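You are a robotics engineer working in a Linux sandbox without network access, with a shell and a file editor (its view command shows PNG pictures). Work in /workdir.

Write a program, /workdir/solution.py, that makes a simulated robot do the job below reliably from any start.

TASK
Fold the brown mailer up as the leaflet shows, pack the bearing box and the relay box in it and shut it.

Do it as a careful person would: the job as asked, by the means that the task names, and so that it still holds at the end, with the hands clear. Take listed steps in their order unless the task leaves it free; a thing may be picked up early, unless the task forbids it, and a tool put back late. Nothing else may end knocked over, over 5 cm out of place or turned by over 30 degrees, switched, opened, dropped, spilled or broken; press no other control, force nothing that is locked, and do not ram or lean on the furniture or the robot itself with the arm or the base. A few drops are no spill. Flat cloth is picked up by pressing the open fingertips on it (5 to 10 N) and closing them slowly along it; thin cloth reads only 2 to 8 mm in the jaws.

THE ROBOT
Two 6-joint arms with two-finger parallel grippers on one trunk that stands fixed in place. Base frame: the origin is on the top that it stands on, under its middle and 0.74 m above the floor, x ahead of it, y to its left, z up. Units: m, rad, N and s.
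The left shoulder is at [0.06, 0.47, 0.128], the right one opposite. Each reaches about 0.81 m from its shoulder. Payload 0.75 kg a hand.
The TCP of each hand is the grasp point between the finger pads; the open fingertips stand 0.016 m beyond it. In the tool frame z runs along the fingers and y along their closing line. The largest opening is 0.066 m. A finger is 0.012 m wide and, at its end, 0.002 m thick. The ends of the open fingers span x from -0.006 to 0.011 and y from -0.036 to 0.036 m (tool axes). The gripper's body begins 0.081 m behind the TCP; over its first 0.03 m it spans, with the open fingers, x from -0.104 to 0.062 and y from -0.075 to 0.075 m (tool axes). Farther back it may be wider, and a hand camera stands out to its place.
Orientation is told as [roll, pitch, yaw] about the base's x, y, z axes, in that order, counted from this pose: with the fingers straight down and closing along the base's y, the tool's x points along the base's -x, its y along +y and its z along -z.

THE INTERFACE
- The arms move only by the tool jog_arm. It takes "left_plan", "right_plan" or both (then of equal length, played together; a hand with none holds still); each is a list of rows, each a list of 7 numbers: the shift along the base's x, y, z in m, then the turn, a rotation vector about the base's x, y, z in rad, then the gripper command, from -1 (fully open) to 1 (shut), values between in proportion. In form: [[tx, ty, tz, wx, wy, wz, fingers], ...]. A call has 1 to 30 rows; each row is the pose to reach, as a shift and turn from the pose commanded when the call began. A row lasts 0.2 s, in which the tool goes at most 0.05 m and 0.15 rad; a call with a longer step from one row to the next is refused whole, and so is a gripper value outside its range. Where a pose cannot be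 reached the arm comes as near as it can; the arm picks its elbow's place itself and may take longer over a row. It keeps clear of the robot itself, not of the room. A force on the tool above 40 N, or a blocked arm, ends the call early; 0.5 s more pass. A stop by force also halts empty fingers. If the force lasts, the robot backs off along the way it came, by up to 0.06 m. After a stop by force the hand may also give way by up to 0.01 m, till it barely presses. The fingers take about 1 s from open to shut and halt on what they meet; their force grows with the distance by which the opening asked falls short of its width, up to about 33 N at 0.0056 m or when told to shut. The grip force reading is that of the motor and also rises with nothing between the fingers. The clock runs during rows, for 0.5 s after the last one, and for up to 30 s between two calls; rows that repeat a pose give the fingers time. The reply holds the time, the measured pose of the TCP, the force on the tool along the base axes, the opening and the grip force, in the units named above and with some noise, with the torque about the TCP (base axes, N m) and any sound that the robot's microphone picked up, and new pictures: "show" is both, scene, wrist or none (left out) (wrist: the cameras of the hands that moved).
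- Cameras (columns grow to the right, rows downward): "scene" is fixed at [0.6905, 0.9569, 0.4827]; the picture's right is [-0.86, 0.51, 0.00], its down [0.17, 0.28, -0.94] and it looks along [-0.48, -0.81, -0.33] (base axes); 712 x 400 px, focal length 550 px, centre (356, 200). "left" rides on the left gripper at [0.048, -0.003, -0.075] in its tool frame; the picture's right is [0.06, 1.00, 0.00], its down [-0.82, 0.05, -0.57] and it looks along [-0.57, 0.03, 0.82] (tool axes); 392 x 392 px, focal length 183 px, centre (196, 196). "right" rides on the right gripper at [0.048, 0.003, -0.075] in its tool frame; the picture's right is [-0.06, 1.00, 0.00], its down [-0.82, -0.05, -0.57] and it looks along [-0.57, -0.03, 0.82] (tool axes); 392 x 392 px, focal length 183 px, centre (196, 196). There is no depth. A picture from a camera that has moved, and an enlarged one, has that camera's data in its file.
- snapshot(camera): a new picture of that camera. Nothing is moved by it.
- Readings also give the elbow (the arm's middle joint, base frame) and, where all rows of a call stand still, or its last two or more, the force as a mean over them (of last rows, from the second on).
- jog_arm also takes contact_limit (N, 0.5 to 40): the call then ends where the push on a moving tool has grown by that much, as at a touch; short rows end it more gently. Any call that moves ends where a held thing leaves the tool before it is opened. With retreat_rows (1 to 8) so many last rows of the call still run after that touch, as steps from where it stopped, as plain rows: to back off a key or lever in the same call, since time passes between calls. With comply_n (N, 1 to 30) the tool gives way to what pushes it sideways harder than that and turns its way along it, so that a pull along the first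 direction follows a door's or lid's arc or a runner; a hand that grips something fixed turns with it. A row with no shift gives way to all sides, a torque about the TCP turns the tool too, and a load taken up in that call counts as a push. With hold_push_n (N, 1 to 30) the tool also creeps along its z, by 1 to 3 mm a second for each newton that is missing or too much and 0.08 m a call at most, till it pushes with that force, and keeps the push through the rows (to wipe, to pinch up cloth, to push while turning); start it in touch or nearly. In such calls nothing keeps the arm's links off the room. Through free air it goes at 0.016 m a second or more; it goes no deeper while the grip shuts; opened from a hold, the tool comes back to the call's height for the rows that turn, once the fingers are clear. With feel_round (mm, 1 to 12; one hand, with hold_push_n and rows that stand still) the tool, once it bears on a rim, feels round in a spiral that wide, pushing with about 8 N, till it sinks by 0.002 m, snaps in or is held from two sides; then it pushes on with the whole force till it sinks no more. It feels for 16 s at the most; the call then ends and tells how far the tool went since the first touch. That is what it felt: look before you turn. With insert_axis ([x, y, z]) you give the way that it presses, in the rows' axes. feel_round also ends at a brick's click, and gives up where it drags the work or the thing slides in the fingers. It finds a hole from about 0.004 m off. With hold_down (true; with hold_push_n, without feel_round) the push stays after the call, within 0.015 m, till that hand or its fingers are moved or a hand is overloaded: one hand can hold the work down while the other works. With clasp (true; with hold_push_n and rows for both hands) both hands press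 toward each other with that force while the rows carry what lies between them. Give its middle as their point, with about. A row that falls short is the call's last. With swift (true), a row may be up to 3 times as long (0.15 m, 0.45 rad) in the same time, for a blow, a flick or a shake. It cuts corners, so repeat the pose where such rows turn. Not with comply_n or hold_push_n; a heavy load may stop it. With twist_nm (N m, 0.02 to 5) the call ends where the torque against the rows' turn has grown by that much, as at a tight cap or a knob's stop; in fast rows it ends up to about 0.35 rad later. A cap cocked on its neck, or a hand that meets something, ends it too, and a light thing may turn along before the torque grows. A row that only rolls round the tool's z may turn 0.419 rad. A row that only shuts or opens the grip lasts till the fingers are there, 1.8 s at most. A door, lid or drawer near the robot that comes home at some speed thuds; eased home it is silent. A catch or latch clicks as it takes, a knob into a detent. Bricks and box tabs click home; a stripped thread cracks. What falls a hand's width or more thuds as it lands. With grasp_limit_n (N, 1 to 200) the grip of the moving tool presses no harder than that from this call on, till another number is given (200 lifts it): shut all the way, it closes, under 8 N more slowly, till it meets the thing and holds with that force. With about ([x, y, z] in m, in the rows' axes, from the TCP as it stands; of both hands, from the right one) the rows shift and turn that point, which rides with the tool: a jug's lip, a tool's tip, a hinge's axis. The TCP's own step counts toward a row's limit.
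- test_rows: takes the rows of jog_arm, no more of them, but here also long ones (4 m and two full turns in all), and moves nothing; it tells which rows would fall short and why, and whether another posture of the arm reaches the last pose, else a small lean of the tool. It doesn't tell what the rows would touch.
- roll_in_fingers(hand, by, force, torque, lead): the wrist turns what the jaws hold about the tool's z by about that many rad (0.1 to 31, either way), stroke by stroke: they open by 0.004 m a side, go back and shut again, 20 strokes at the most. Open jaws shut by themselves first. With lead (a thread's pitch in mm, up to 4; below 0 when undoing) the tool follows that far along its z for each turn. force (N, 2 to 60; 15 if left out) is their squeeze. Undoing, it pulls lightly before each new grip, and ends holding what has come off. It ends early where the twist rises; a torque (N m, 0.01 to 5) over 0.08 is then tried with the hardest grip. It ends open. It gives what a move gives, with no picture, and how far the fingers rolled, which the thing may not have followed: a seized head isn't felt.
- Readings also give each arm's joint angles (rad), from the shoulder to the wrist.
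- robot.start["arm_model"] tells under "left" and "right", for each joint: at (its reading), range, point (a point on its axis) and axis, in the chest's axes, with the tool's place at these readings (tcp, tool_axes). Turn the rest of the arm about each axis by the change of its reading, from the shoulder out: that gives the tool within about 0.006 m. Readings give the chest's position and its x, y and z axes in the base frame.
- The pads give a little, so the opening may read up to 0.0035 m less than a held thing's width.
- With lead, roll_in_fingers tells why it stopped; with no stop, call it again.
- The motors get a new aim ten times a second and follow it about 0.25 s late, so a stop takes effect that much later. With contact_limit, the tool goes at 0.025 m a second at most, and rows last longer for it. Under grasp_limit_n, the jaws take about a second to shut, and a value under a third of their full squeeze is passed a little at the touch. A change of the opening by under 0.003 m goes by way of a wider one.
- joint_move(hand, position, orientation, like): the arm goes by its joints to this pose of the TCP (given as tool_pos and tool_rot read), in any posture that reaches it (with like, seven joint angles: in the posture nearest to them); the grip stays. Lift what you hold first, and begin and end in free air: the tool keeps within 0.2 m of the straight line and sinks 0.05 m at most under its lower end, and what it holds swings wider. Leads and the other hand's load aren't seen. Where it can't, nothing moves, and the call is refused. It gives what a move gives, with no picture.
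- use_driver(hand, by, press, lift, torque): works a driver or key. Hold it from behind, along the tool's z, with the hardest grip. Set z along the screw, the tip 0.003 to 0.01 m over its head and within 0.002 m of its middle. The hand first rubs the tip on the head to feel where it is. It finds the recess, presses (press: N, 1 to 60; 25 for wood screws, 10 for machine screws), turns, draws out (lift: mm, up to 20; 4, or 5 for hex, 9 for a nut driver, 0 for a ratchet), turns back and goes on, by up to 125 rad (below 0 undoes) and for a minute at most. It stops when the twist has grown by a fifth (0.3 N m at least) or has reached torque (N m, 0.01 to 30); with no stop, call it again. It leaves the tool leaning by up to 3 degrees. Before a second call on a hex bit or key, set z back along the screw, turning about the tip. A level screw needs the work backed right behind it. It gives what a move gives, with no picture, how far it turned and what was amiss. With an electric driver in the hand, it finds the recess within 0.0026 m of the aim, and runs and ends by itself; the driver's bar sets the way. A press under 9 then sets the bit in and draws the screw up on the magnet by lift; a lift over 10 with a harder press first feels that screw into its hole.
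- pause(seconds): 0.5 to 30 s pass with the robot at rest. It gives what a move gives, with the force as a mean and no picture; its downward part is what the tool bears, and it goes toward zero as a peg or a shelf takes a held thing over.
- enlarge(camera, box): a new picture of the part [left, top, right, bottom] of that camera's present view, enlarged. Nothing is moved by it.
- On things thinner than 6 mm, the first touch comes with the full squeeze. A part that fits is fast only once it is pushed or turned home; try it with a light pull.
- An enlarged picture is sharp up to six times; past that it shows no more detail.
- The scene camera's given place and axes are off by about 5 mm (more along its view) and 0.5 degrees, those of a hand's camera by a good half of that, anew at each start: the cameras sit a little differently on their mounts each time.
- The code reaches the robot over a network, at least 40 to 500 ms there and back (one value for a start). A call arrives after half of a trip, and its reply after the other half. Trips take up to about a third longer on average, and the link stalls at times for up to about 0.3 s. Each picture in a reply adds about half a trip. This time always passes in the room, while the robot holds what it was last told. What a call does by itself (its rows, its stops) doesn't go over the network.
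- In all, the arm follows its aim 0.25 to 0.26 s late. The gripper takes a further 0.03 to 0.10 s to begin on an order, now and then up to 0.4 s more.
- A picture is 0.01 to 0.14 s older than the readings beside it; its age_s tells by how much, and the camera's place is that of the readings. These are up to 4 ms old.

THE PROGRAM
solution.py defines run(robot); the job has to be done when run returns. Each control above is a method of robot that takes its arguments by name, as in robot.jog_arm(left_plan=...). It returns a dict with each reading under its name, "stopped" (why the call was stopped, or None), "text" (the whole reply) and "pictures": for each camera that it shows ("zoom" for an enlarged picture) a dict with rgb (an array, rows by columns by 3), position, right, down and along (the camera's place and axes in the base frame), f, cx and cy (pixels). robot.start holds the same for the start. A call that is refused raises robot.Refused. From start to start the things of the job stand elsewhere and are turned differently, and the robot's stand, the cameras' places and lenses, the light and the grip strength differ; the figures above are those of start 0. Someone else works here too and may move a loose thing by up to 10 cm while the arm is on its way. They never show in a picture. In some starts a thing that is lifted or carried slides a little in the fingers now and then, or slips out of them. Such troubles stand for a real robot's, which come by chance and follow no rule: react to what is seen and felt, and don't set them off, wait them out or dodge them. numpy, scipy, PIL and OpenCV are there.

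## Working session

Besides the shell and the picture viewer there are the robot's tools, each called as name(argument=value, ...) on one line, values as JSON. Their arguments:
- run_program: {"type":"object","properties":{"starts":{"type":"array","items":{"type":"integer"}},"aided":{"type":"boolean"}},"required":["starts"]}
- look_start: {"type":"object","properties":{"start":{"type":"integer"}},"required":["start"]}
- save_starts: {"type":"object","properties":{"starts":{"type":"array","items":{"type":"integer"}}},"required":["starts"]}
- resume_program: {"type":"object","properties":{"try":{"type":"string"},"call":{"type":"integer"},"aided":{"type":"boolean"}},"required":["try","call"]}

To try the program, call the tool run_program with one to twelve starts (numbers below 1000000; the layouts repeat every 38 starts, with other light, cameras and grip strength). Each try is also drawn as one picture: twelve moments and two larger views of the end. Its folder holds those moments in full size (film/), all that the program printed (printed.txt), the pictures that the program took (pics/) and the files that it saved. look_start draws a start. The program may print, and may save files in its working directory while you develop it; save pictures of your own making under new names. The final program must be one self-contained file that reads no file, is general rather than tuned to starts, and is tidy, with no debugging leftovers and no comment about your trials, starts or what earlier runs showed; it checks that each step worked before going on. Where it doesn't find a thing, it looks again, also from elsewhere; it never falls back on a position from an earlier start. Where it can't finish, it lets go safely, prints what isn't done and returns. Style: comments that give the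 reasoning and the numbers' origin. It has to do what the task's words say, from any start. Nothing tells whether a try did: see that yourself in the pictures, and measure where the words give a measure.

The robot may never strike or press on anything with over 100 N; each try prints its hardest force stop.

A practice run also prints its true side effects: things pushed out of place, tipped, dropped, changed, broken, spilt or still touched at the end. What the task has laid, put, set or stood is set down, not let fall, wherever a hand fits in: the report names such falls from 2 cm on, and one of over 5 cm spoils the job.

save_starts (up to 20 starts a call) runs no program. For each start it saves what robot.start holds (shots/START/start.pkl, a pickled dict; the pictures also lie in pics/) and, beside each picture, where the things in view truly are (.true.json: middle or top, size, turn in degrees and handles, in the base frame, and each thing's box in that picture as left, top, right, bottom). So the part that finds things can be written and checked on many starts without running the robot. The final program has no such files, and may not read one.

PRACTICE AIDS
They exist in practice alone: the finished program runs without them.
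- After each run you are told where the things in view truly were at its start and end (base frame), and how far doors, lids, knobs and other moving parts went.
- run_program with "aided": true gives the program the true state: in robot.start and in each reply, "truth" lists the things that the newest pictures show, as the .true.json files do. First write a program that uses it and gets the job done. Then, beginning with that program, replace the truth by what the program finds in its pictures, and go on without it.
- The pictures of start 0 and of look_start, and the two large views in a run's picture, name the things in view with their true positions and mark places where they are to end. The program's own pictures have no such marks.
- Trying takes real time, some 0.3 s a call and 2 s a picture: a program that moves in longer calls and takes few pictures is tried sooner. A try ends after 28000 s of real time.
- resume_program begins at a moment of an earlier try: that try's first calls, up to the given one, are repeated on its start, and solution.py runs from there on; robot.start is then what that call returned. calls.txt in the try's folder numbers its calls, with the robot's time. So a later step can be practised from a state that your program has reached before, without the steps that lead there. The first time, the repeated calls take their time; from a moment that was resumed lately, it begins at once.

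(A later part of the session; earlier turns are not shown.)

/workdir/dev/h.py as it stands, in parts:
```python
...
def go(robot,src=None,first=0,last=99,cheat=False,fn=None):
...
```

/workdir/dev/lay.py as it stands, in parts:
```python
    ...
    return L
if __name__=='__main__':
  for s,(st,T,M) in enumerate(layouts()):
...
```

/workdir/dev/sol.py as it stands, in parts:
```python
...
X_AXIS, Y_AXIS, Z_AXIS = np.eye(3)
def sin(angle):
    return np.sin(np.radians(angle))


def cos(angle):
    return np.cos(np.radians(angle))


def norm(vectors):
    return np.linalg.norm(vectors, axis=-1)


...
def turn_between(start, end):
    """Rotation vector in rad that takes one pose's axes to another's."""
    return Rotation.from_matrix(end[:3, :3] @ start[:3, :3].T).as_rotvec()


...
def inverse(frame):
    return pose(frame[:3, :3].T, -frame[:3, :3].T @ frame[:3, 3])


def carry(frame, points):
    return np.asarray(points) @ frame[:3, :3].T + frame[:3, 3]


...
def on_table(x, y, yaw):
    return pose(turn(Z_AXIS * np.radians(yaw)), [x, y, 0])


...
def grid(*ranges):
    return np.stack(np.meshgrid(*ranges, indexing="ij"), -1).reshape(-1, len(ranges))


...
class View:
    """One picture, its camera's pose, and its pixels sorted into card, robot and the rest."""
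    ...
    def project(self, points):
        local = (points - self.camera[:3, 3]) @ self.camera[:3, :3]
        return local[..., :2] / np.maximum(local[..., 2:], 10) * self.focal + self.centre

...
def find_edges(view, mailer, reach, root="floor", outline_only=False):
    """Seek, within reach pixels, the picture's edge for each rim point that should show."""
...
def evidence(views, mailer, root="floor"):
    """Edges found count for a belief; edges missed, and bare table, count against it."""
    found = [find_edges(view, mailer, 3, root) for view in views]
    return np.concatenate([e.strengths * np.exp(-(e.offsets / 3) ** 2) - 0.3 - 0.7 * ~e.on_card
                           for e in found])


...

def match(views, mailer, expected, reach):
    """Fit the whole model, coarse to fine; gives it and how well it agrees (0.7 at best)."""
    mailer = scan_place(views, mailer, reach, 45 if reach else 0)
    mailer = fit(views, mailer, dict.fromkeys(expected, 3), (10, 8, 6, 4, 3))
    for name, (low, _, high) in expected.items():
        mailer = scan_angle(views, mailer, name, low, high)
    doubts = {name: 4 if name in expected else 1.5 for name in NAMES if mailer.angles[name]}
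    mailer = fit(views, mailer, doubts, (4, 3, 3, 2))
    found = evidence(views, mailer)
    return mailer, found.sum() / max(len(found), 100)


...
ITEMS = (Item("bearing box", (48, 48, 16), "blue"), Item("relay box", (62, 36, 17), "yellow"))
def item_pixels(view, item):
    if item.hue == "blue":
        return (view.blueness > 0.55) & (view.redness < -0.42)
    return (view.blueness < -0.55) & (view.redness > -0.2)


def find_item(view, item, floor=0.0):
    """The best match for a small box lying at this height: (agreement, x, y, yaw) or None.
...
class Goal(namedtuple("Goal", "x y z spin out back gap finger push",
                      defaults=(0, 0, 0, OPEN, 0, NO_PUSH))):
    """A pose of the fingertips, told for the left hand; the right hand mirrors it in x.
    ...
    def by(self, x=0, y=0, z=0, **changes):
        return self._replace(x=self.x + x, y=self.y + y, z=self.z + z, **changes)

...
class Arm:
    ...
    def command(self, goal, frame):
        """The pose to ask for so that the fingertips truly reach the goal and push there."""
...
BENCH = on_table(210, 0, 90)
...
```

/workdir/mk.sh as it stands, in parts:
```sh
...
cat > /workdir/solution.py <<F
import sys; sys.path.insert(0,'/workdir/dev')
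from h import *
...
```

View /workdir/pics/m1.png

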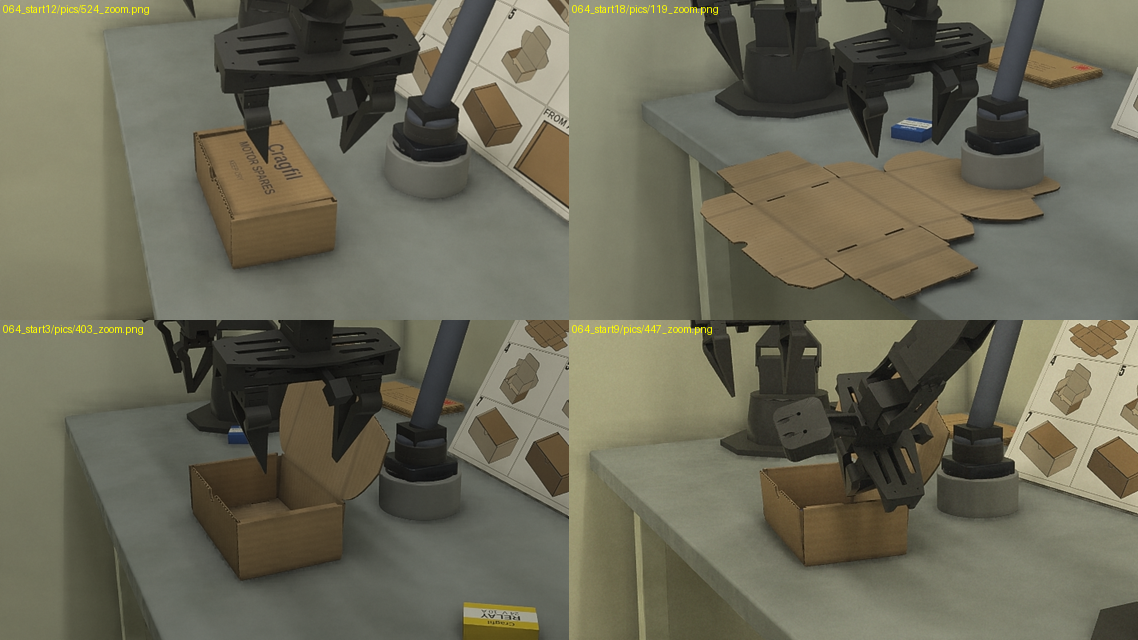

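```bash
cd /workdir && sed -n '/== 10/,$p' runs/064_start12/log.txt | grep -v '^look' | sed 's/  */ /g; s/\[ /[/g' | cut -c1-175
```

```text
== 10 pack the boxes
306 pick:941/find:868 -[238 12 131] e[-1 0 1] F[7 4 -3] w66 | 
item 307 bearing box 0.34 [80.1 -265.8 91.6] ([0.081, -0.261, 0.008], 88.0)
308 pick:946/slide:884 -[255 164 60] e[0 1 -1] F[-1 -2 5] w66 | 
item 309 bearing box 0.74 [84.7 -264. 88.7] ([0.081, -0.261, 0.008], 88.0)
310 slide:889/press:728 -[259 160 25] e[1 0 1] F[-2 0 5] w0 | 
311 slide:889/press:729 -[259 160 16] e[1 0 0] F[2 0 22] w0 | 
312 slide:889/press:731 -[259 160 16] e[0 0 0] F[-6 -1 13] w0 | 
313 pick:946/slide:892 -[244 50 16] e[-1 -3 0] F[5 8 11] w0 | 
314 slide:894/lift:736 -[244 49 46] e[0 -1 0] F[-1 0 -8] w0 | 
315 pick:946/slide:895 -[243 48 110] e[0 -2 0] F[-2 0 -6] w0 | 
316 pick:947/find:868 -[238 11 130] e[0 -1 0] F[8 6 -5] w66 | 
item 317 bearing box 0.58 [191.9 -237.9 177.7] ([0.19, -0.234, 0.008], 87.0)
318 pack:935/pick:957 -[238 53 42] e[-1 1 -1] F[-1 0 5] w66 | 
item 319 bearing box 0.68 [196.4 -237.1 -3.8] ([0.19, -0.234, 0.008], 87.0)
320 pack:935/pick:961 -[239 52 2] e[1 0 -1] F[-3 -3 6] w47 | 
321 pack:935/put_in:974 -[181 -5 16] e[21 0 -1] F[-9 -7 -3] w0 | !!
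322 pack:935/put_in:974 +[150 -15 131] e[-1 0 1] F[-2 0 -2] w66 -[158 -5 27] e[-2 0 10] F[7 6 0] w0 | 
323 pack:935/put_in:982 -[156 -6 29] e[-2 -1 2] F[0 -1 -7] w57 | 
324 pack:935/put_in:983 -[156 -8 96] e[-2 -2 1] F[-2 -1 -8] w57 | 
325 look:761/stand_back:754 +[149 -16 132] e[-1 -1 2] F[-4 -1 -1] w66 -[167 14 131] e[-1 -2 1] F[-8 -6 1] w65 | 
329 pick:941/find:868 -[238 11 133] e[0 -1 3] F[9 4 -4] w65 | 
item 330 bearing box 0.61 [207.5 -226. 0.1] ([0.205, -0.222, 0.008], 89.0)
331 pack:935/pick:957 -[232 33 44] e[0 -1 1] F[-1 0 5] w65 | 
item 332 bearing box 0.65 [211.8 -225. -0.4] ([0.205, -0.222, 0.008], 89.0)
333 pack:935/pick:961 -[228 36 1] e[0 0 -2] F[1 -1 3] w47 | 
334 pack:935/put_in:974 -[159 -4 18] e[-1 1 1] F[8 5 -1] w47 | 
335 pack:935/put_in:977 -[29 1 26] e[-2 1 1] F[-1 -1 4] w47 | 
336 pack:935/put_in:980 -[31 -2 5] e[0 -2 0] F[-1 -1 5] w47 | 
337 pack:935/put_in:982 -[30 -4 6] e[-1 -2 1] F[12 6 0] w57 | 
338 pack:935/put_in:983 -[31 -8 92] e[0 -2 -3] F[-2 -1 -7] w57 | 
339 look:761/stand_back:754 +[150 -15 132] e[0 0 2] F[-9 -5 1] w66 -[168 15 127] e[0 0 -3] F[-9 -7 2] w65 | 
343 pick:941/find:868 +[219 -31 135] e[0 1 5] F[9 4 -4] w66 | 
item 344 relay box 0.06 [65.5 200.5 14.5] ([0.069, 0.203, 0.009], 19.0)
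345 pick:946/slide:884 +[209 133 63] e[1 2 1] F[-1 -1 6] w66 | 
item 346 relay box 0.65 [71.4 202. 18.4] ([0.069, 0.203, 0.009], 19.0)
347 slide:889/press:728 +[207 128 26] e[0 -1 1] F[-3 1 5] w0 | 
348 slide:889/press:729 +[207 129 17] e[0 0 0] F[-1 -1 15] w0 | 
349 slide:889/press:731 +[207 129 17] e[0 0 0] F[2 -1 19] w0 | 
350 pick:946/slide:892 +[249 128 17] e[4 0 0] F[-4 1 7] w0 | 
351 pick:946/slide:892 +[231 5 18] e[-3 -2 1] F[6 7 13] w0 | 
352 slide:894/lift:736 +[229 5 48] e[-2 0 0] F[-1 0 -7] w0 | 
353 pick:946/slide:895 +[230 5 110] e[-1 0 0] F[-1 1 -7] w0 | 
354 pick:947/find:868 +[219 -32 130] e[0 0 0] F[8 4 -3] w66 | 
item 355 relay box 0.46 [191.4 237.5 17.6] ([0.191, 0.239, 0.009], 19.0)
356 pack:935/pick:957 +[233 7 65] e[0 1 22] F[-2 0 4] w66 | 
357 pack:935/pick:957 +[233 7 43] e[0 1 0] F[-1 0 6] w66 | 
item 358 relay box 0.65 [196.2 239.1 18.9] ([0.191, 0.239, 0.009], 19.0)
359 pack:935/pick:961 +[232 1 2] e[1 0 -1] F[1 -1 1] w35 | 
360 pack:935/put_in:974 +[160 -5 17] e[0 0 0] F[9 3 -1] w35 | 
361 pack:935/put_in:977 +[30 0 29] e[-1 0 4] F[-1 -2 5] w35 | 
362 pack:935/put_in:980 +[31 0 6] e[0 0 1] F[-2 0 5] w35 | 
363 pack:935/put_in:982 +[31 0 7] e[0 1 1] F[8 3 1] w45 | 
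364 pack:935/put_in:983 +[32 -6 90] e[1 0 -5] F[-2 0 -6] w45 | 
365 look:761/stand_back:754 +[149 -15 127] e[-2 0 -3] F[-8 -2 0] w65 -[167 15 133] e[0 0 3] F[1 1 -3] w65 | 
369 wait:647 | 
== 11 fold the wings
370 fold_wing:1309/hold:1279 +[121 -10 109] e[1 -2 1] F[-3 -1 3] w0 | 
371 hold:1280/press:728 +[91 -8 70] e[2 0 -1] F[-1 -1 4] w0 | 
372 hold:1280/press:729 +[89 -8 63] e[0 0 0] F[-1 -1 11] w0 | 
373 hold:1280/press:731 +[89 -8 63] e[0 0 0] F[2 1 18] w0 | outer+=90 bear+=91
374 look:761/stand_back:754 -[167 15 130] e[0 0 0] F[0 -1 4] w65 | 
377 fold_wing:1313/crease_wing:1331 -[140 95 157] e[0 -1 -4] F[7 1 -3] w36 | 
378 fold_wing:1313/crease_wing:1332 -[113 82 126] e[-1 -2 0] F[4 1 3] w2 | 
379 fold_wing:1313/crease_wing:1333 -[77 54 138] e[0 0 1] F[12 6 -5] w2 | fear+=91 inner+=89 wing-=100 dM(-1 0 -0) t1
380 fold_wing:1313/crease_wing:1333 -[77 54 138] e[0 0 1] F[11 6 -4] w2 | dM(0 0 -0) t1
381 fold_wing:1313/crease_wing:1334 -[120 54 180] e[-2 0 0] F[-2 -1 -6] w24 | wing-=55
382 look:761/stand_back:754 -[167 16 128] e[0 0 -2] F[-8 -7 1] w66 | 
385 fold_wing:1316/pinch_wing:1342 -[135 87 121] e[0 0 1] F[-10 -5 2] w42 | 
386 fold_wing:1316/pinch_wing:1343 -[47 86 123] e[-1 0 2] F[0 0 6] w26 | wing-=150
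387 fold_wing:1316/pinch_wing:1344 -[48 78 125] e[-2 -2 2] F[-15 -8 -1] w8 | wing-=172 lid=-12
388 fold_wing:1316/pinch_wing:1346 -[159 31 131] e[-1 1 1] F[7 6 -2] w44 | wing-=96 lid=-15
389 look:761/stand_back:754 -[165 17 131] e[-1 1 1] F[-8 -7 1] w66 | 
392 let_go:1283/lift:736 +[88 -7 81] e[-1 0 -2] F[-2 0 -6] w0 | fear+=90 bear+=89
393 let_go:1284/stand_back:754 +[152 -16 129] e[-1 -1 -1] F[7 4 -2] w66 | 
394 look:761/stand_back:754 +[152 -15 130] e[-1 0 0] F[7 3 -5] w66 -[165 16 130] e[-1 1 0] F[-8 -7 0] w66 | 
398 fold_wing:1309/hold:1279 -[119 -8 109] e[-1 0 1] F[0 -1 6] w0 | 
399 hold:1280/press:728 -[90 -7 73] e[0 1 2] F[0 -1 5] w0 | 
400 hold:1280/press:729 -[89 -9 63] e[0 -1 0] F[-1 0 13] w0 | outer-=90
401 hold:1280/press:731 -[88 -8 61] e[-1 1 -2] F[7 4 15] w0 | inner-=90 top-=91
402 look:761/stand_back:754 +[151 -16 132] e[-1 -1 2] F[-4 -1 2] w66 | 
405 fold_wing:1313/crease_wing:1331 +[141 98 157] e[1 1 -3] F[6 -4 -3] w36 | 
406 fold_wing:1313/crease_wing:1332 +[115 84 124] e[1 -1 -2] F[4 1 2] w2 | 
407 fold_wing:1313/crease_wing:1333 +[78 54 137] e[1 -1 1] F[12 3 -6] w2 | wing+=98 dM(-1 0 -0) t1
408 fold_wing:1313/crease_wing:1333 +[78 54 138] e[1 -1 1] F[11 3 -4] w2 | dM(0 0 -0) t1
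409 fold_wing:1313/crease_wing:1334 +[121 55 181] e[0 -1 0] F[-2 0 -6] w24 | wing+=54
410 look:761/stand_back:754 +[153 -16 130] e[0 -1 0] F[0 1 4] w66 | 
413 fold_wing:1316/pinch_wing:1342 +[134 87 121] e[-1 0 1] F[-8 1 3] w42 | 
414 fold_wing:1316/pinch_wing:1343 +[49 86 120] e[1 -2 0] F[2 -1 5] w24 | wing+=150
415 fold_wing:1316/pinch_wing:1344 +[50 79 123] e[0 -2 0] F[-5 -2 3] w7 | wing+=172
416 fold_wing:1316/pinch_wing:1346 +[160 31 130] e[0 1 0] F[8 2 -2] w44 | wing+=95
417 look:761/stand_back:754 +[153 -17 131] e[0 -1 1] F[8 4 -2] w66 | 
420 wait:647 | 
== 12 fold the tuck flap
421 fold_flap:1366 +[36 126 234] e[1 1 0] F[10 -3 -5] w36 | 
422 fold_flap:1367 +[34 107 192] e[-1 -2 0] F[1 0 4] w2 | 
423 fold_flap:1368 +[33 82 160] e[-2 -6 5] F[-3 -2 5] w2 | lid=-27 flap=105
424 fold_flap:1368 +[33 82 159] e[-2 -6 5] F[-3 -2 4] w2 | 
425 fold_flap:1369 +[163 50 220] e[-2 -1 0] F[-8 -5 2] w24 | lid=-14 flap=52
426 look:761/stand_back:754 +[151 -17 130] e[-1 -1 0] F[0 -1 5] w66 | 
429 wait:647 | 
== 13 lower the lid
430 lower_lid:1385 +[25 117 139] e[0 1 1] F[11 -1 -3] w0 | 
431 lower_lid:1387 +[23 24 149] e[-2 0 2] F[9 3 0] w0 | back=90 lid=20
432 lower_lid:1387 +[21 11 141] e[-4 1 3] F[11 5 0] w0 | lid=28
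433 lower_lid:1387 +[23 -29 90] e[-2 0 2] F[-3 0 8] w0 | wing-=98 lid=72
434 lower_lid:1391/wait:647 | lid=73
435 lower_lid:1392 +[24 22 147] e[-1 -1 -1] F[-4 -1 -6] w0 | wing-=95 lid=44
436 lower_lid:1393 +[133 23 147] e[-2 0 -1] F[-10 -2 1] w0 | 
437 look:761/stand_back:754 +[150 -16 129] e[-2 0 -1] F[0 2 3] w66 | 
440 wait:647 | 
== 14 tuck the flap in
441 tuck:1410 +[26 -56 148] e[1 -1 4] F[-1 -1 4] w42 | 
442 tuck:1412 +[23 -42 68] e[-2 8 2] F[0 -4 6] w41 | lid=72 flap=109 dM(0 2 -0) t0
443 tuck:1415 +[21 -8 91] e[-4 9 4] F[-7 -4 7] w59 | front=84 lid=75 flap=91 dM(1 -4 -2) t0
444 tuck:1416 +[24 -19 61] e[-1 3 -1] F[-4 1 15] w40 | inner-=87 top-=92 lid=98 flap=81
445 tuck:1417/lift:736 +[23 -17 147] e[-1 1 -4] F[-2 0 -6] w40 | back=85
446 look:761/stand_back:754 +[151 -14 127] e[-1 1 -3] F[-10 -5 2] w66 | 
449 let_go:1283/lift:736 -[83 -9 80] e[-2 0 0] F[-2 0 -7] w0 | 
450 let_go:1284/stand_back:754 -[165 11 130] e[-1 0 0] F[-1 0 -7] w66 | 
451 wait:647 | 
== 15 press the mailer shut
452 look:761/stand_back:754 +[152 -6 130] e[-1 0 0] F[-1 0 -6] w66 -[166 11 131] e[0 1 1] F[-3 -2 -2] w66 | 
456 press_shut:1430 +[19 -16 116] e[-1 -1 1] F[9 4 0] w0 -[44 -77 96] e[-1 -1 3] F[8 11 -1] w0 | 
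457 press_shut:1431/press:728 +[20 -15 69] e[0 0 0] F[-1 0 5] w0 | 
458 press_shut:1431/press:729 +[21 -15 60] e[1 0 -1] F[-1 -2 14] w0 | 
459 press_shut:1431/press:731 +[22 -14 60] e[1 1 0] F[-10 -5 21] w0 | 
460 press_shut:1432 +[22 -18 61] e[1 3 0] F[4 11 23] w0 | back=88 lid=95 flap=84 dM(2 -0 -0) t0
461 press_shut:1433 +[25 -19 60] e[3 -1 0] F[-16 -4 21] w0 -[45 -76 49] e[0 0 1] F[0 -1 4] w0 | dM(2 -0 -0) t0
462 press_shut:1434 -[47 -58 46] e[2 -1 -2] F[-8 -16 -4] w0 | front=91 dM(2 2 -1) t0
463 press_shut:1435 +[29 -16 60] e[3 1 0] F[-7 -3 10] w0 -[46 -77 49] e[1 -1 1] F[7 9 0] w0 | dM(2 1 -1) t0
464 press_shut:1436/lift:736 +[30 -17 107] e[1 -1 -4] F[-1 0 -7] w0 -[46 -78 95] e[0 -1 -3] F[0 -1 -7] w0 | 
465 look:761/stand_back:754 +[153 -7 128] e[0 -1 -2] F[-10 -5 -1] w66 -[167 12 125] e[0 0 -5] F[-10 -7 0] w66 | 
469 wait:647 | 
470 withdraw:1446 +[145 -7 127] e[0 -1 -1] F[-10 -5 2] w66 -[176 5 123] e[0 1 -2] F[-4 -4 0] w66 | 
471 withdraw:1448 +[165 -7 170] e[1 0 0] F[-2 0 -7] w66 -[196 5 169] e[1 0 -1] F[-2 -1 -7] w66 | 
```

```bash
cd /workdir && for s in 12 9 3; do echo "## $s"; sed -n '/== 2/,/== 3/p' runs/064_start$s/log.txt | grep -v 'stand_back\|lift:\|scoop_front:10[89]' | sed 's/  */ /g; s/\[ /[/g' | cut -c1-150; done
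```

```text
## 12
== 2 fold the front wall
75 pinch_up:1032/press:728 +[46 -52 15] e[1 -1 3] F[3 2 3] w66 | 
76 pinch_up:1032/press:729 +[44 -51 5] e[-1 -1 1] F[-6 -4 18] w66 | 
77 pinch_up:1032/press:731 +[44 -51 5] e[0 0 0] F[14 8 21] w66 | 
78 fold_front:1049/pinch_up:1035 +[44 -51 5] e[-1 0 0] F[-9 -8 19] w63 | 
79 fold_front:1049/pinch_up:1037 +[44 -45 1] e[-1 7 -4] F[-3 3 23] w44 | front=6
80 fold_front:1049/pinch_up:1040 +[44 -50 5] e[-1 1 0] F[-1 2 21] w64 | 
look 85 q0.53 0s M(251 -1 92) front=6 err(-0.6 -0.3 -0.2) 
86 pinch_up:1032/press:728 +[44 -51 16] e[-1 -1 4] F[-1 1 5] w66 | 
87 pinch_up:1032/press:729 +[45 -51 5] e[0 0 1] F[1 1 15] w66 | 
88 pinch_up:1032/press:731 +[46 -51 5] e[0 0 0] F[-6 -4 21] w66 | 
89 fold_front:1049/pinch_up:1035 +[46 -51 5] e[1 0 0] F[-1 -3 16] w63 | 
90 fold_front:1049/pinch_up:1037 +[46 -54 6] e[1 -3 0] F[-3 -2 26] w57 | front=50
91 fold_front:1049/pinch_up:1040 +[45 -54 5] e[0 -3 0] F[9 2 18] w63 | front=22
look 96 q0.54 0s M(251 -1 92) front=22 err(-1.0 0.6 -0.2) 
107 fold_front:1058 +[33 -23 23] e[1 -3 -1] F[7 1 29] w2 | fear+=-11 front=143 fear-=-11 dM(0 7 0) t0
108 fold_front:1061 +[32 -23 20] e[-1 0 -2] F[9 5 38] w2 | fear+=-22 front=147 fear-=-22
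109 fold_front:1062/wait:647 | fear+=-53 front=155 fear-=-53
110 fold_front:1063 +[31 -53 86] e[-1 1 -6] F[-2 -1 -8] w30 | fear+=-28 front=92 fear-=-28 dM(1 -6 -1) t0
look 114 q0.51 1s M(251 -2 92) front=90 fear+=-29 fear-=-27 err(0.1 0.4 0.6) 
115 wait:647 | 
== 3 fold the left ears
## 9
== 2 fold the front wall
65 pinch_up:1032/press:728 +[45 -50 15] e[0 0 3] F[2 1 3] w66 | 
66 pinch_up:1032/press:729 +[45 -51 4] e[0 0 0] F[-5 -4 16] w66 | 
67 pinch_up:1032/press:731 +[45 -51 4] e[0 0 0] F[5 4 25] w66 | 
68 fold_front:1049/pinch_up:1035 +[45 -49 4] e[0 1 0] F[3 0 23] w60 | 
69 fold_front:1049/pinch_up:1037 +[45 -45 0] e[0 5 -4] F[4 4 26] w44 | front=4
70 fold_front:1049/pinch_up:1040 +[45 -50 4] e[0 1 0] F[8 3 22] w64 | 
look 75 q0.51 0s M(209 3 88) front=3 err(-0.3 -0.6 -0.6) 
76 pinch_up:1032/press:728 +[43 -50 14] e[-2 1 2] F[-2 -2 5] w66 | 
77 pinch_up:1032/press:729 +[45 -50 4] e[0 0 0] F[0 0 14] w66 | 
78 pinch_up:1032/press:731 +[45 -50 4] e[0 0 0] F[-6 -4 29] w66 | 
79 fold_front:1049/pinch_up:1035 +[45 -49 4] e[0 1 0] F[-7 -7 22] w60 | 
80 fold_front:1049/pinch_up:1037 +[45 -51 4] e[0 -1 0] F[4 1 29] w56 | front=44
81 fold_front:1049/pinch_up:1040 +[45 -52 4] e[0 -2 0] F[5 2 20] w64 | front=17
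look 86 q0.48 0s M(208 2 89) front=16 err(-0.5 0.2 -0.4) 
97 fold_front:1058 +[30 -21 24] e[-2 -1 1] F[6 2 33] w2 | fear+=-14 front=145 fear-=-14 dM(-5 -2 -2) t0
98 fold_front:1061 +[28 -21 24] e[-3 0 -1] F[0 0 1] w2 | fear+=-21 fear-=-21 dM(-2 -0 -0) t0 !!
99 fold_front:1062/wait:647 | fear+=-19 fear-=-19
100 fold_front:1063 +[29 -53 96] e[-3 1 5] F[-1 0 -6] w30 | fear+=-7 front=85 fear-=-7 dM(1 -3 1) t0
look 104 q0.50 1s M(212 -6 89) front=84 fear+=-8 fear-=-7 err(-0.5 -1.4 -0.6) 
105 wait:647 | 
== 3 fold the left ears
## 3
== 2 fold the front wall
55 pinch_up:1032/press:728 +[46 -51 15] e[1 0 3] F[3 1 3] w66 | 
56 pinch_up:1032/press:729 +[45 -52 5] e[0 -1 1] F[-5 -3 18] w66 | 
57 pinch_up:1032/press:731 +[45 -52 5] e[0 0 0] F[12 8 20] w66 | 
58 fold_front:1049/pinch_up:1035 +[45 -51 6] e[0 1 0] F[-2 -5 22] w61 | 
59 fold_front:1049/pinch_up:1037 +[45 -48 2] e[0 4 -3] F[2 2 26] w47 | front=12
60 fold_front:1049/pinch_up:1040 +[45 -52 6] e[0 0 0] F[5 3 20] w64 | 
look 65 q0.54 0s M(209 2 88) front=11 err(0.0 0.9 0.2) 
76 fold_front:1058 +[32 -23 25] e[0 -2 2] F[9 2 34] w2 | fear+=-14 front=145 fear-=-14 dM(-5 -0 1) t0
77 fold_front:1061 +[31 -22 23] e[-1 1 -2] F[9 5 30] w2 | fear+=-25 front=148 fear-=-25
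78 fold_front:1062/wait:647 | fear+=-45 front=152 fear-=-45 dM(-2 -0 -0) t0
79 fold_front:1063 +[33 -54 86] e[1 0 -6] F[-1 0 -7] w30 | fear+=-23 front=91 fear-=-23 dM(2 -1 -1) t0
look 83 q0.56 1s M(209 -3 88) front=92 fear+=-22 fear-=-24 err(-0.2 0.5 0.1) 
84 wait:647 | 
== 3 fold the left ears
```

```bash
cd /workdir && cat > dev/vl.py <<'E'
import sys,pickle; sys.path.insert(0,'/workdir/dev')
from sol import *
def load(f):
    d=pickle.load(open(f,'rb'));d['V']=[View(*s) for s in d['views']];return d
def draw(d,m,sc=1.5):
    ims=[]
    for v,s in zip(d['V'],d['views']):
        im=cv2.resize(np.ascontiguousarray(s[0]['rgb']),None,fx=sc,fy=sc)
        e=find_edges(v,m,3);sco=e.strengths*np.exp(-(e.offsets/3)**2)
        for p,q,c in zip(v.project(e.points),sco,e.on_card):
            cv2.circle(im,tuple(np.int32((p+.5)*sc)),2,(0,0,255) if not c else (0,255,0) if q>.3 else (255,0,0),-1)
        ev=evidence([v],m);cv2.putText(im,'%.2f n%d'%(ev.mean() if len(ev) else 0,len(ev)),(5,20),0,.6,(255,255,0),1)
        ims.append(im)
    h=max(i.shape[0] for i in ims)
    return np.hstack([np.pad(i,((0,h-i.shape[0]),(0,4),(0,0))) for i in ims])
if __name__=='__main__':
    out=[]
    for f in sys.argv[1:]:
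        d=load(f);m,q=match(d['V'],d['guess'],d['expected'],*d['args']);print(q);out.append(draw(d,m,1.1))
    w=max(o.shape[1] for o in out)
    cv2.imwrite('/workdir/pics/v.png',np.vstack([np.pad(o,((0,0),(0,w-o.shape[1]),(0,0))) for o in out])[...,::-1])
E
python3 dev/vl.py runs/064_start12/look_297.pkl runs/064_start12/look_391.pkl
```

```text
0.23569715092718424
0.2222303456488696
```

View /workdir/pics/v.png

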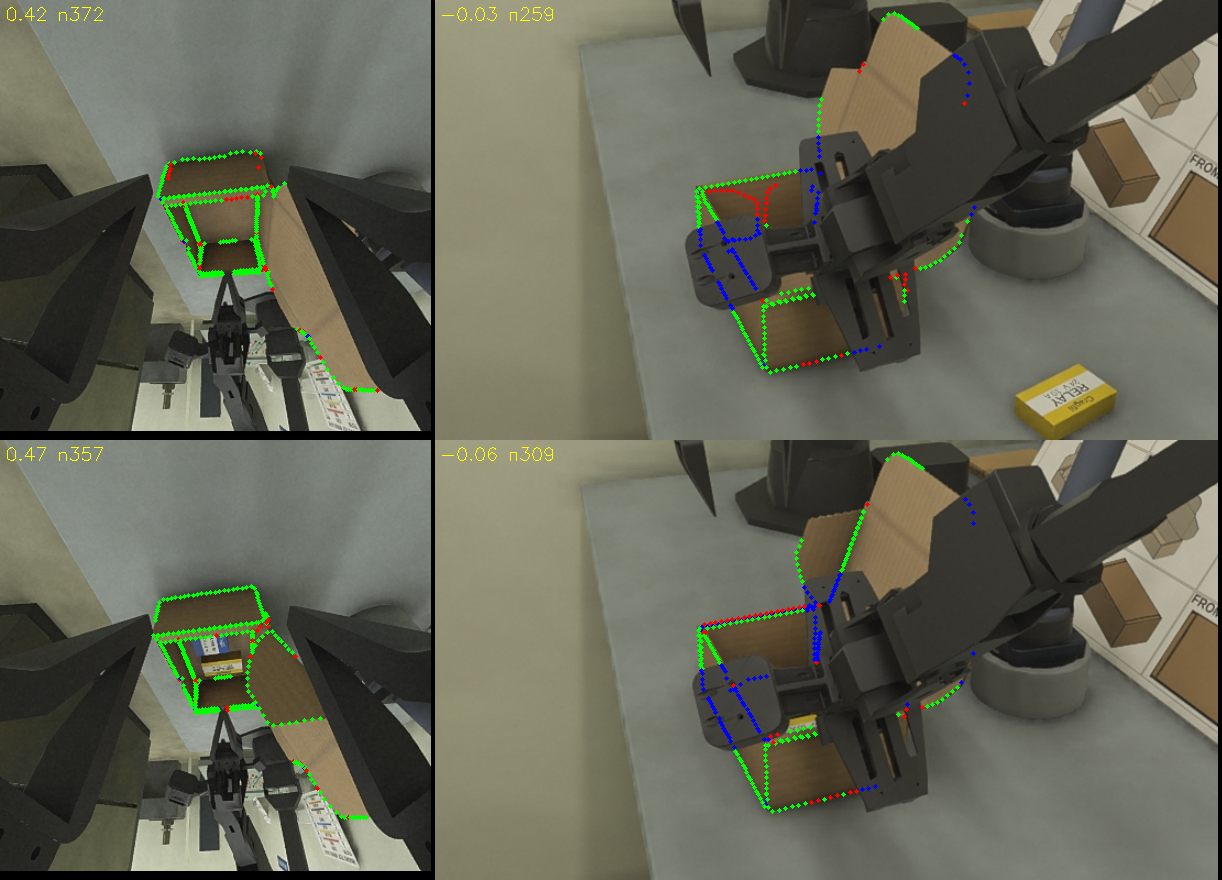

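```bash
cd /workdir && cat > dev/vi.py <<'E'
import sys,pickle,glob; sys.path.insert(0,'/workdir/dev')
from sol import *
ims=[]
for f in sys.argv[1:]:
    d=pickle.load(open(f,'rb'));v=View(*d['view']);it=[i for i in ITEMS if i.name==d['item'].name][0];t=d['true']
    if not t: continue
    r=find_item(v,it,*d['args']);c=v.project(np.array(t['centre'])*1e3)
    rgb=d['view'][0]['rgb'];m=item_pixels(v,it)
    h=int(max(20,v.focal*55/norm(np.array(t['centre'])*1e3-v.camera[:3,3])));s=140/(2*h)
    A=np.float32([[s,0,70-s*c[0]],[0,s,70-s*c[1]]])
    a=cv2.warpAffine(np.ascontiguousarray(rgb),A,(140,140));b=cv2.warpAffine(np.uint8(m)*255,A,(140,140))
    cv2.drawContours(a,cv2.findContours(np.uint8(b>127),cv2.RETR_LIST,1)[0],-1,(255,0,0),1)
    if r:
        P=v.project(carry(on_table(*r[1:]),grid((-.5,.5),(-.5,.5),(0,1))*it.size+Z_AXIS*(d['args'] or [0])[0]))
        cv2.polylines(a,[cv2.convexHull(np.int32((P-c)*s+70))],True,(0,255,0),1)
        cv2.putText(a,'%.2f %.0f %.0f'%(r[0],*(np.array(r[1:3])-np.array(t['centre'][:2])*1e3)),(2,135),0,.42,(255,255,255),1)
    cv2.putText(a,f[5:8]+'/'+f.split('start')[1][:-4].replace('item_',''),(2,10),0,.38,(255,255,0),1)
    ims.append(a)
while len(ims)%8: ims.append(ims[0]*0)
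cv2.imwrite('/workdir/pics/v.png',np.vstack([np.hstack(ims[i:i+8]) for i in range(0,len(ims),8)])[...,::-1])
E
ls runs/06[34]_*/item_*.pkl | wc -l; python3 dev/vi.py $(ls runs/063_start14/item_*.pkl runs/064_start{9,12,18}/item_*.pkl; ls runs/064_start3/item_*.pkl | head -5)
```

```text
60
```

View /workdir/pics/v.png

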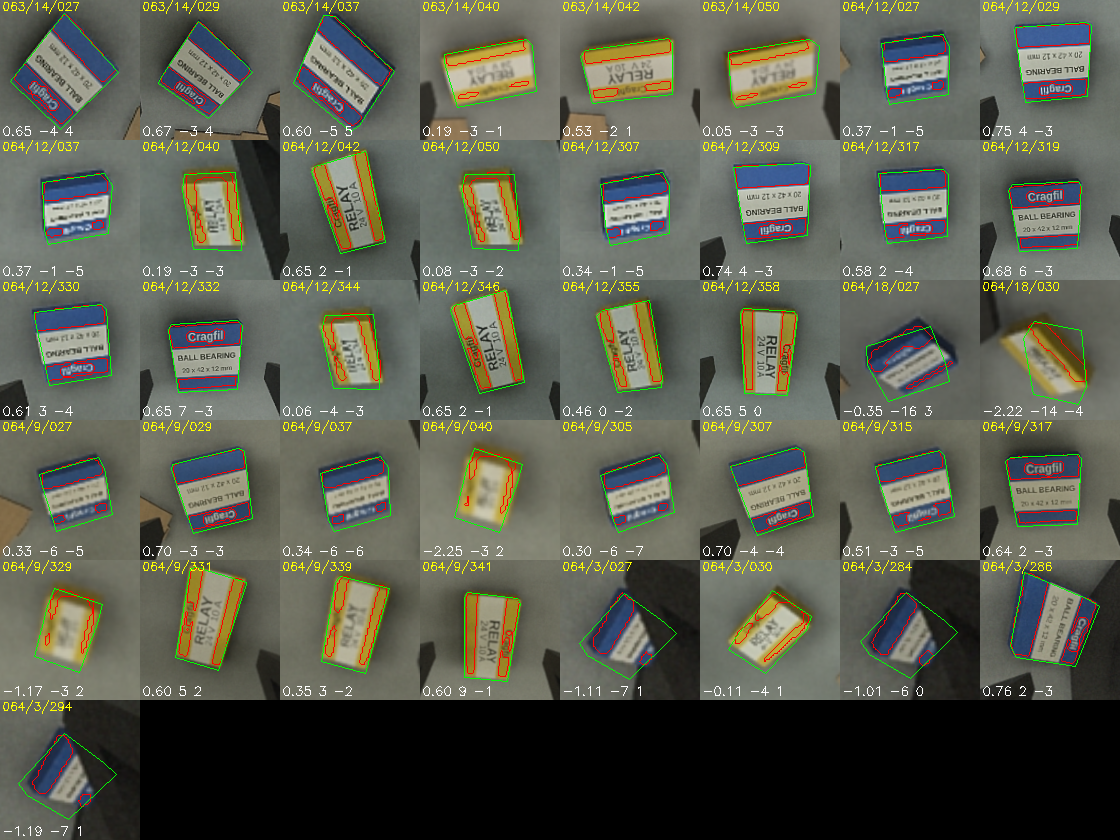

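```bash
cd /workdir && cat > solution.py <<'E'
import sys; sys.path.insert(0,'/workdir/dev')
from h import *
def fn(j):
    a=j.right
    j.go({a:Goal(230,100,110,-90,-15,0,0)},frame=BENCH)
    import copy
    for ang in (-35,0,35,70):
      for dist in (115,135):
        way=np.array([sin(ang),cos(ang),0]);p=a.points[0]*(1,1,0)+dist*way
        x,y,_=carry(inverse(BENCH),p);o=[]
        for spin in (-90,0,90):
          for L in (0,10,20,30,40):
            l=L*way@BENCH[:3,:3];b=copy.copy(a);g=Goal(-x,y,16,spin,-l[0],l[1],0)
            T=b.command(g,BENCH);q=b.aimed_joints;b.command(g.by(z=45),BENCH)
            row=np.r_[(T-a.commanded)[:3,3]/1e3,turn_between(a.commanded,T),1].tolist()
            r=j.robot.test_rows(right_plan=[row])['text'];m=re.search(r'short by ([\d.]+)',r)
            o.append('%d/%d:%s'%(spin,L,(m[1]+('b' if 'body' in r else '')) if m else 'ok')+(' (%.2f %.2f %.2f|%.2f)'%(q[1],q[2],q[4],b.aimed_joints[1]) if spin==0 and ang==0 else ''))
        print(ang,dist,*o)
    print(a.range.round(2).tolist(),a.points[0],r)
def run(robot): go(robot,fn=fn)
E
```

```text
(no output)
```

run_program(starts=[3], aided=true)

```text
start 3: the program ran to its end; ended at 52 s after 121 calls; force stops 0; side effects: none; picture: runs/065_start3/film.png
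truly, at the start (base frame, m): brown mailer middle [0.159, 0.022, 0.002], turned 65.0 degrees; bearing box middle [0.108, -0.353, 0.008], turned 156.0 degrees; brown mailer inside top [0.156, 0.024, 0.003], turned 65.0 degrees; relay box middle [0.088, 0.279, 0.009], turned -35.0 degrees; brown mailer right front ear middle [0.282, 0.091, 0.002], turned to -0.0 degrees (shut 90.0, open 0.0); brown mailer right wall top middle [0.225, 0.164, 0.002], turned to 0.0 degrees (shut 90.0, open 0.0); brown mailer right inner wall middle [0.239, 0.193, 0.002], turned to 0.0 degrees (shut 90.0, open 0.0); brown mailer right outer wall middle [0.211, 0.134, 0.002], turned to -0.0 degrees (shut 90.0, open 0.0); brown mailer front wall middle [0.235, -0.013, 0.002], turned to 0.0 degrees (shut 90.0, open 0.0); brown mailer right back ear middle [0.133, 0.16, 0.002], turned to 0.0 degrees (shut 90.0, open 0.0); brown mailer left front ear middle [0.186, -0.115, 0.002], turned to -0.0 degrees (shut 90.0, open 0.0); brown mailer back wall middle [0.084, 0.058, 0.002], turned to -0.0 degrees (shut 90.0, open 0.0); brown mailer right lid wing middle [0.053, 0.186, 0.002], turned to 0.0 degrees (shut 90.0, open 0.0); brown mailer left outer wall middle [0.107, -0.089, 0.002], turned to -0.0 degrees (shut 90.0, open 0.0); brown mailer left wall top middle [0.094, -0.119, 0.002], turned to 0.0 degrees (shut 90.0, open 0.0); brown mailer left inner wall middle [0.08, -0.148, 0.002], turned to 0.0 degrees (shut 90.0, open 0.0)
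truly, at the end (base frame, m): brown mailer middle [0.159, 0.022, 0.002], turned 65.0 degrees; bearing box middle [0.108, -0.353, 0.008], turned 156.0 degrees; brown mailer inside top [0.156, 0.024, 0.003], turned 65.0 degrees; relay box middle [0.088, 0.279, 0.009], turned -35.0 degrees; brown mailer left inner wall middle [0.08, -0.148, 0.002], turned to 0.0 degrees (shut 90.0, open 0.0); brown mailer left wall top middle [0.094, -0.119, 0.002], turned to 0.0 degrees (shut 90.0, open 0.0); brown mailer left outer wall middle [0.107, -0.089, 0.002], turned to -0.0 degrees (shut 90.0, open 0.0); brown mailer left front ear middle [0.186, -0.115, 0.002], turned to -0.0 degrees (shut 90.0, open 0.0); brown mailer right front ear middle [0.282, 0.091, 0.002], turned to -0.0 degrees (shut 90.0, open 0.0); brown mailer left back ear middle [0.037, -0.046, 0.002], turned to 0.0 degrees (shut 90.0, open 0.0); brown mailer right wall top middle [0.225, 0.164, 0.002], turned to 0.0 degrees (shut 90.0, open 0.0); brown mailer right inner wall middle [0.239, 0.193, 0.002], turned to 0.0 degrees (shut 90.0, open 0.0); brown mailer right outer wall middle [0.211, 0.134, 0.002], turned to -0.0 degrees (shut 90.0, open 0.0); brown mailer front wall middle [0.235, -0.013, 0.002], turned to 0.0 degrees (shut 90.0, open 0.0); brown mailer right back ear middle [0.133, 0.16, 0.002], turned to 0.0 degrees (shut 90.0, open 0.0); brown mailer left lid wing middle [-0.035, -0.001, 0.002], turned to 0.0 degrees (shut 90.0, open 0.0)
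truly, parts that move: brown mailer right front ear turns from 90 (shut) to 0 (open) degrees: -0 at the start, -0 to -0 on the way, -0 at the end; brown mailer right wall top turns from 90 (shut) to 0 (open) degrees: 0 at the start, 0 to 0 on the way, 0 at the end; brown mailer right inner wall turns from 90 (shut) to 0 (open) degrees: 0 at the start, 0 to 0 on the way, 0 at the end; brown mailer right outer wall turns from 90 (shut) to 0 (open) degrees: -0 at the start, -0 to -0 on the way, -0 at the end; brown mailer front wall turns from 90 (shut) to 0 (open) degrees: 0 at the start, 0 to 0 on the way, 0 at the end; brown mailer right back ear turns from 90 (shut) to 0 (open) degrees: 0 at the start, 0 to 0 on the way, 0 at the end; brown mailer left front ear turns from 90 (shut) to 0 (open) degrees: -0 at the start, -0 to -0 on the way, -0 at the end; brown mailer back wall turns from 90 (shut) to 0 (open) degrees: -0 at the start, -0 to -0 on the way, -0 at the end
```

```bash
cd /workdir && cat runs/065_*/out.txt | cut -c1-600
```

```text
-35 115 -90/0:0.052b -90/10:0.045b -90/20:0.031b -90/30:0.018b -90/40:0.01b 0/0:0.04b 0/10:0.031b 0/20:0.022b 0/30:0.018b 0/40:ok 90/0:0.049b 90/10:0.038b 90/20:0.02b 90/30:0.013b 90/40:ok
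-35 135 -90/0:0.032b -90/10:0.013b -90/20:ok -90/30:ok -90/40:ok 0/0:0.026b 0/10:0.009b 0/20:ok 0/30:ok 0/40:ok 90/0:0.025b 90/10:ok 90/20:ok 90/30:ok 90/40:ok
0 115 -90/0:0.024b -90/10:0.013b -90/20:ok -90/30:ok -90/40:ok 0/0:0.025b (-0.62 2.81 0.95|-0.75) 0/10:0.014b (-0.43 2.72 1.03|-0.56) 0/20:ok (-0.25 2.62 1.12|-0.39) 0/30:ok (-0.09 2.53 1.22|-0.23) 0/40:ok (0.07 2.45 1.32|-0.07) 90/0:0.025b 90/10:0.009b 90/20:ok 90/30:ok 90/40:ok
0 135 -90/0:0.004b -90/10:ok -90/20:ok -90/30:ok -90/40:ok 0/0:ok (-0.52 2.76 0.90|-0.65) 0/10:ok (-0.35 2.66 1.01|-0.48) 0/20:ok (-0.19 2.56 1.12|-0.32) 0/30:ok (-0.03 2.47 1.23|-0.16) 0/40:ok (0.12 2.37 1.35|-0.01) 90/0:0.005b 90/10:ok 90/20:ok 90/30:ok 90/40:ok
35 115 -90/0:0.028b -90/10:0.021b -90/20:0.013b -90/30:ok -90/40:ok 0/0:0.026b 0/10:0.018b 0/20:0.007b 0/30:0.003b 0/40:ok 90/0:0.034b 90/10:0.022b 90/20:0.01b 90/30:ok 90/40:ok
35 135 -90/0:0.012b -90/10:ok -90/20:ok -90/30:ok -90/40:ok 0/0:0.011b 0/10:ok 0/20:ok 0/30:ok 0/40:ok 90/0:0.012b 90/10:ok 90/20:ok 90/30:ok 90/40:ok
70 115 -90/0:0.074b -90/10:0.068b -90/20:0.06b -90/30:0.052b -90/40:0.044b 0/0:0.068b 0/10:0.06b 0/20:0.048b 0/30:0.034b 0/40:0.034b 90/0:0.073b 90/10:0.049b 90/20:0.05b 90/30:0.054b 90/40:0.053b
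70 135 -90/0:0.057b -90/10:0.042b -90/20:ok -90/30:ok -90/40:ok 0/0:0.045b 0/10:ok 0/20:ok 0/30:ok 0/40:ok 90/0:0.05b 90/10:ok 90/20:ok 90/30:ok 90/40:ok
[[-3.05, 3.05], [-1.82, 1.22], [0.03, 3.11], [-3.05, 3.05], [-1.83, 2.2], [-3.05, 3.05]] [  60.4 -470.1   79.9] every row is in reach
```

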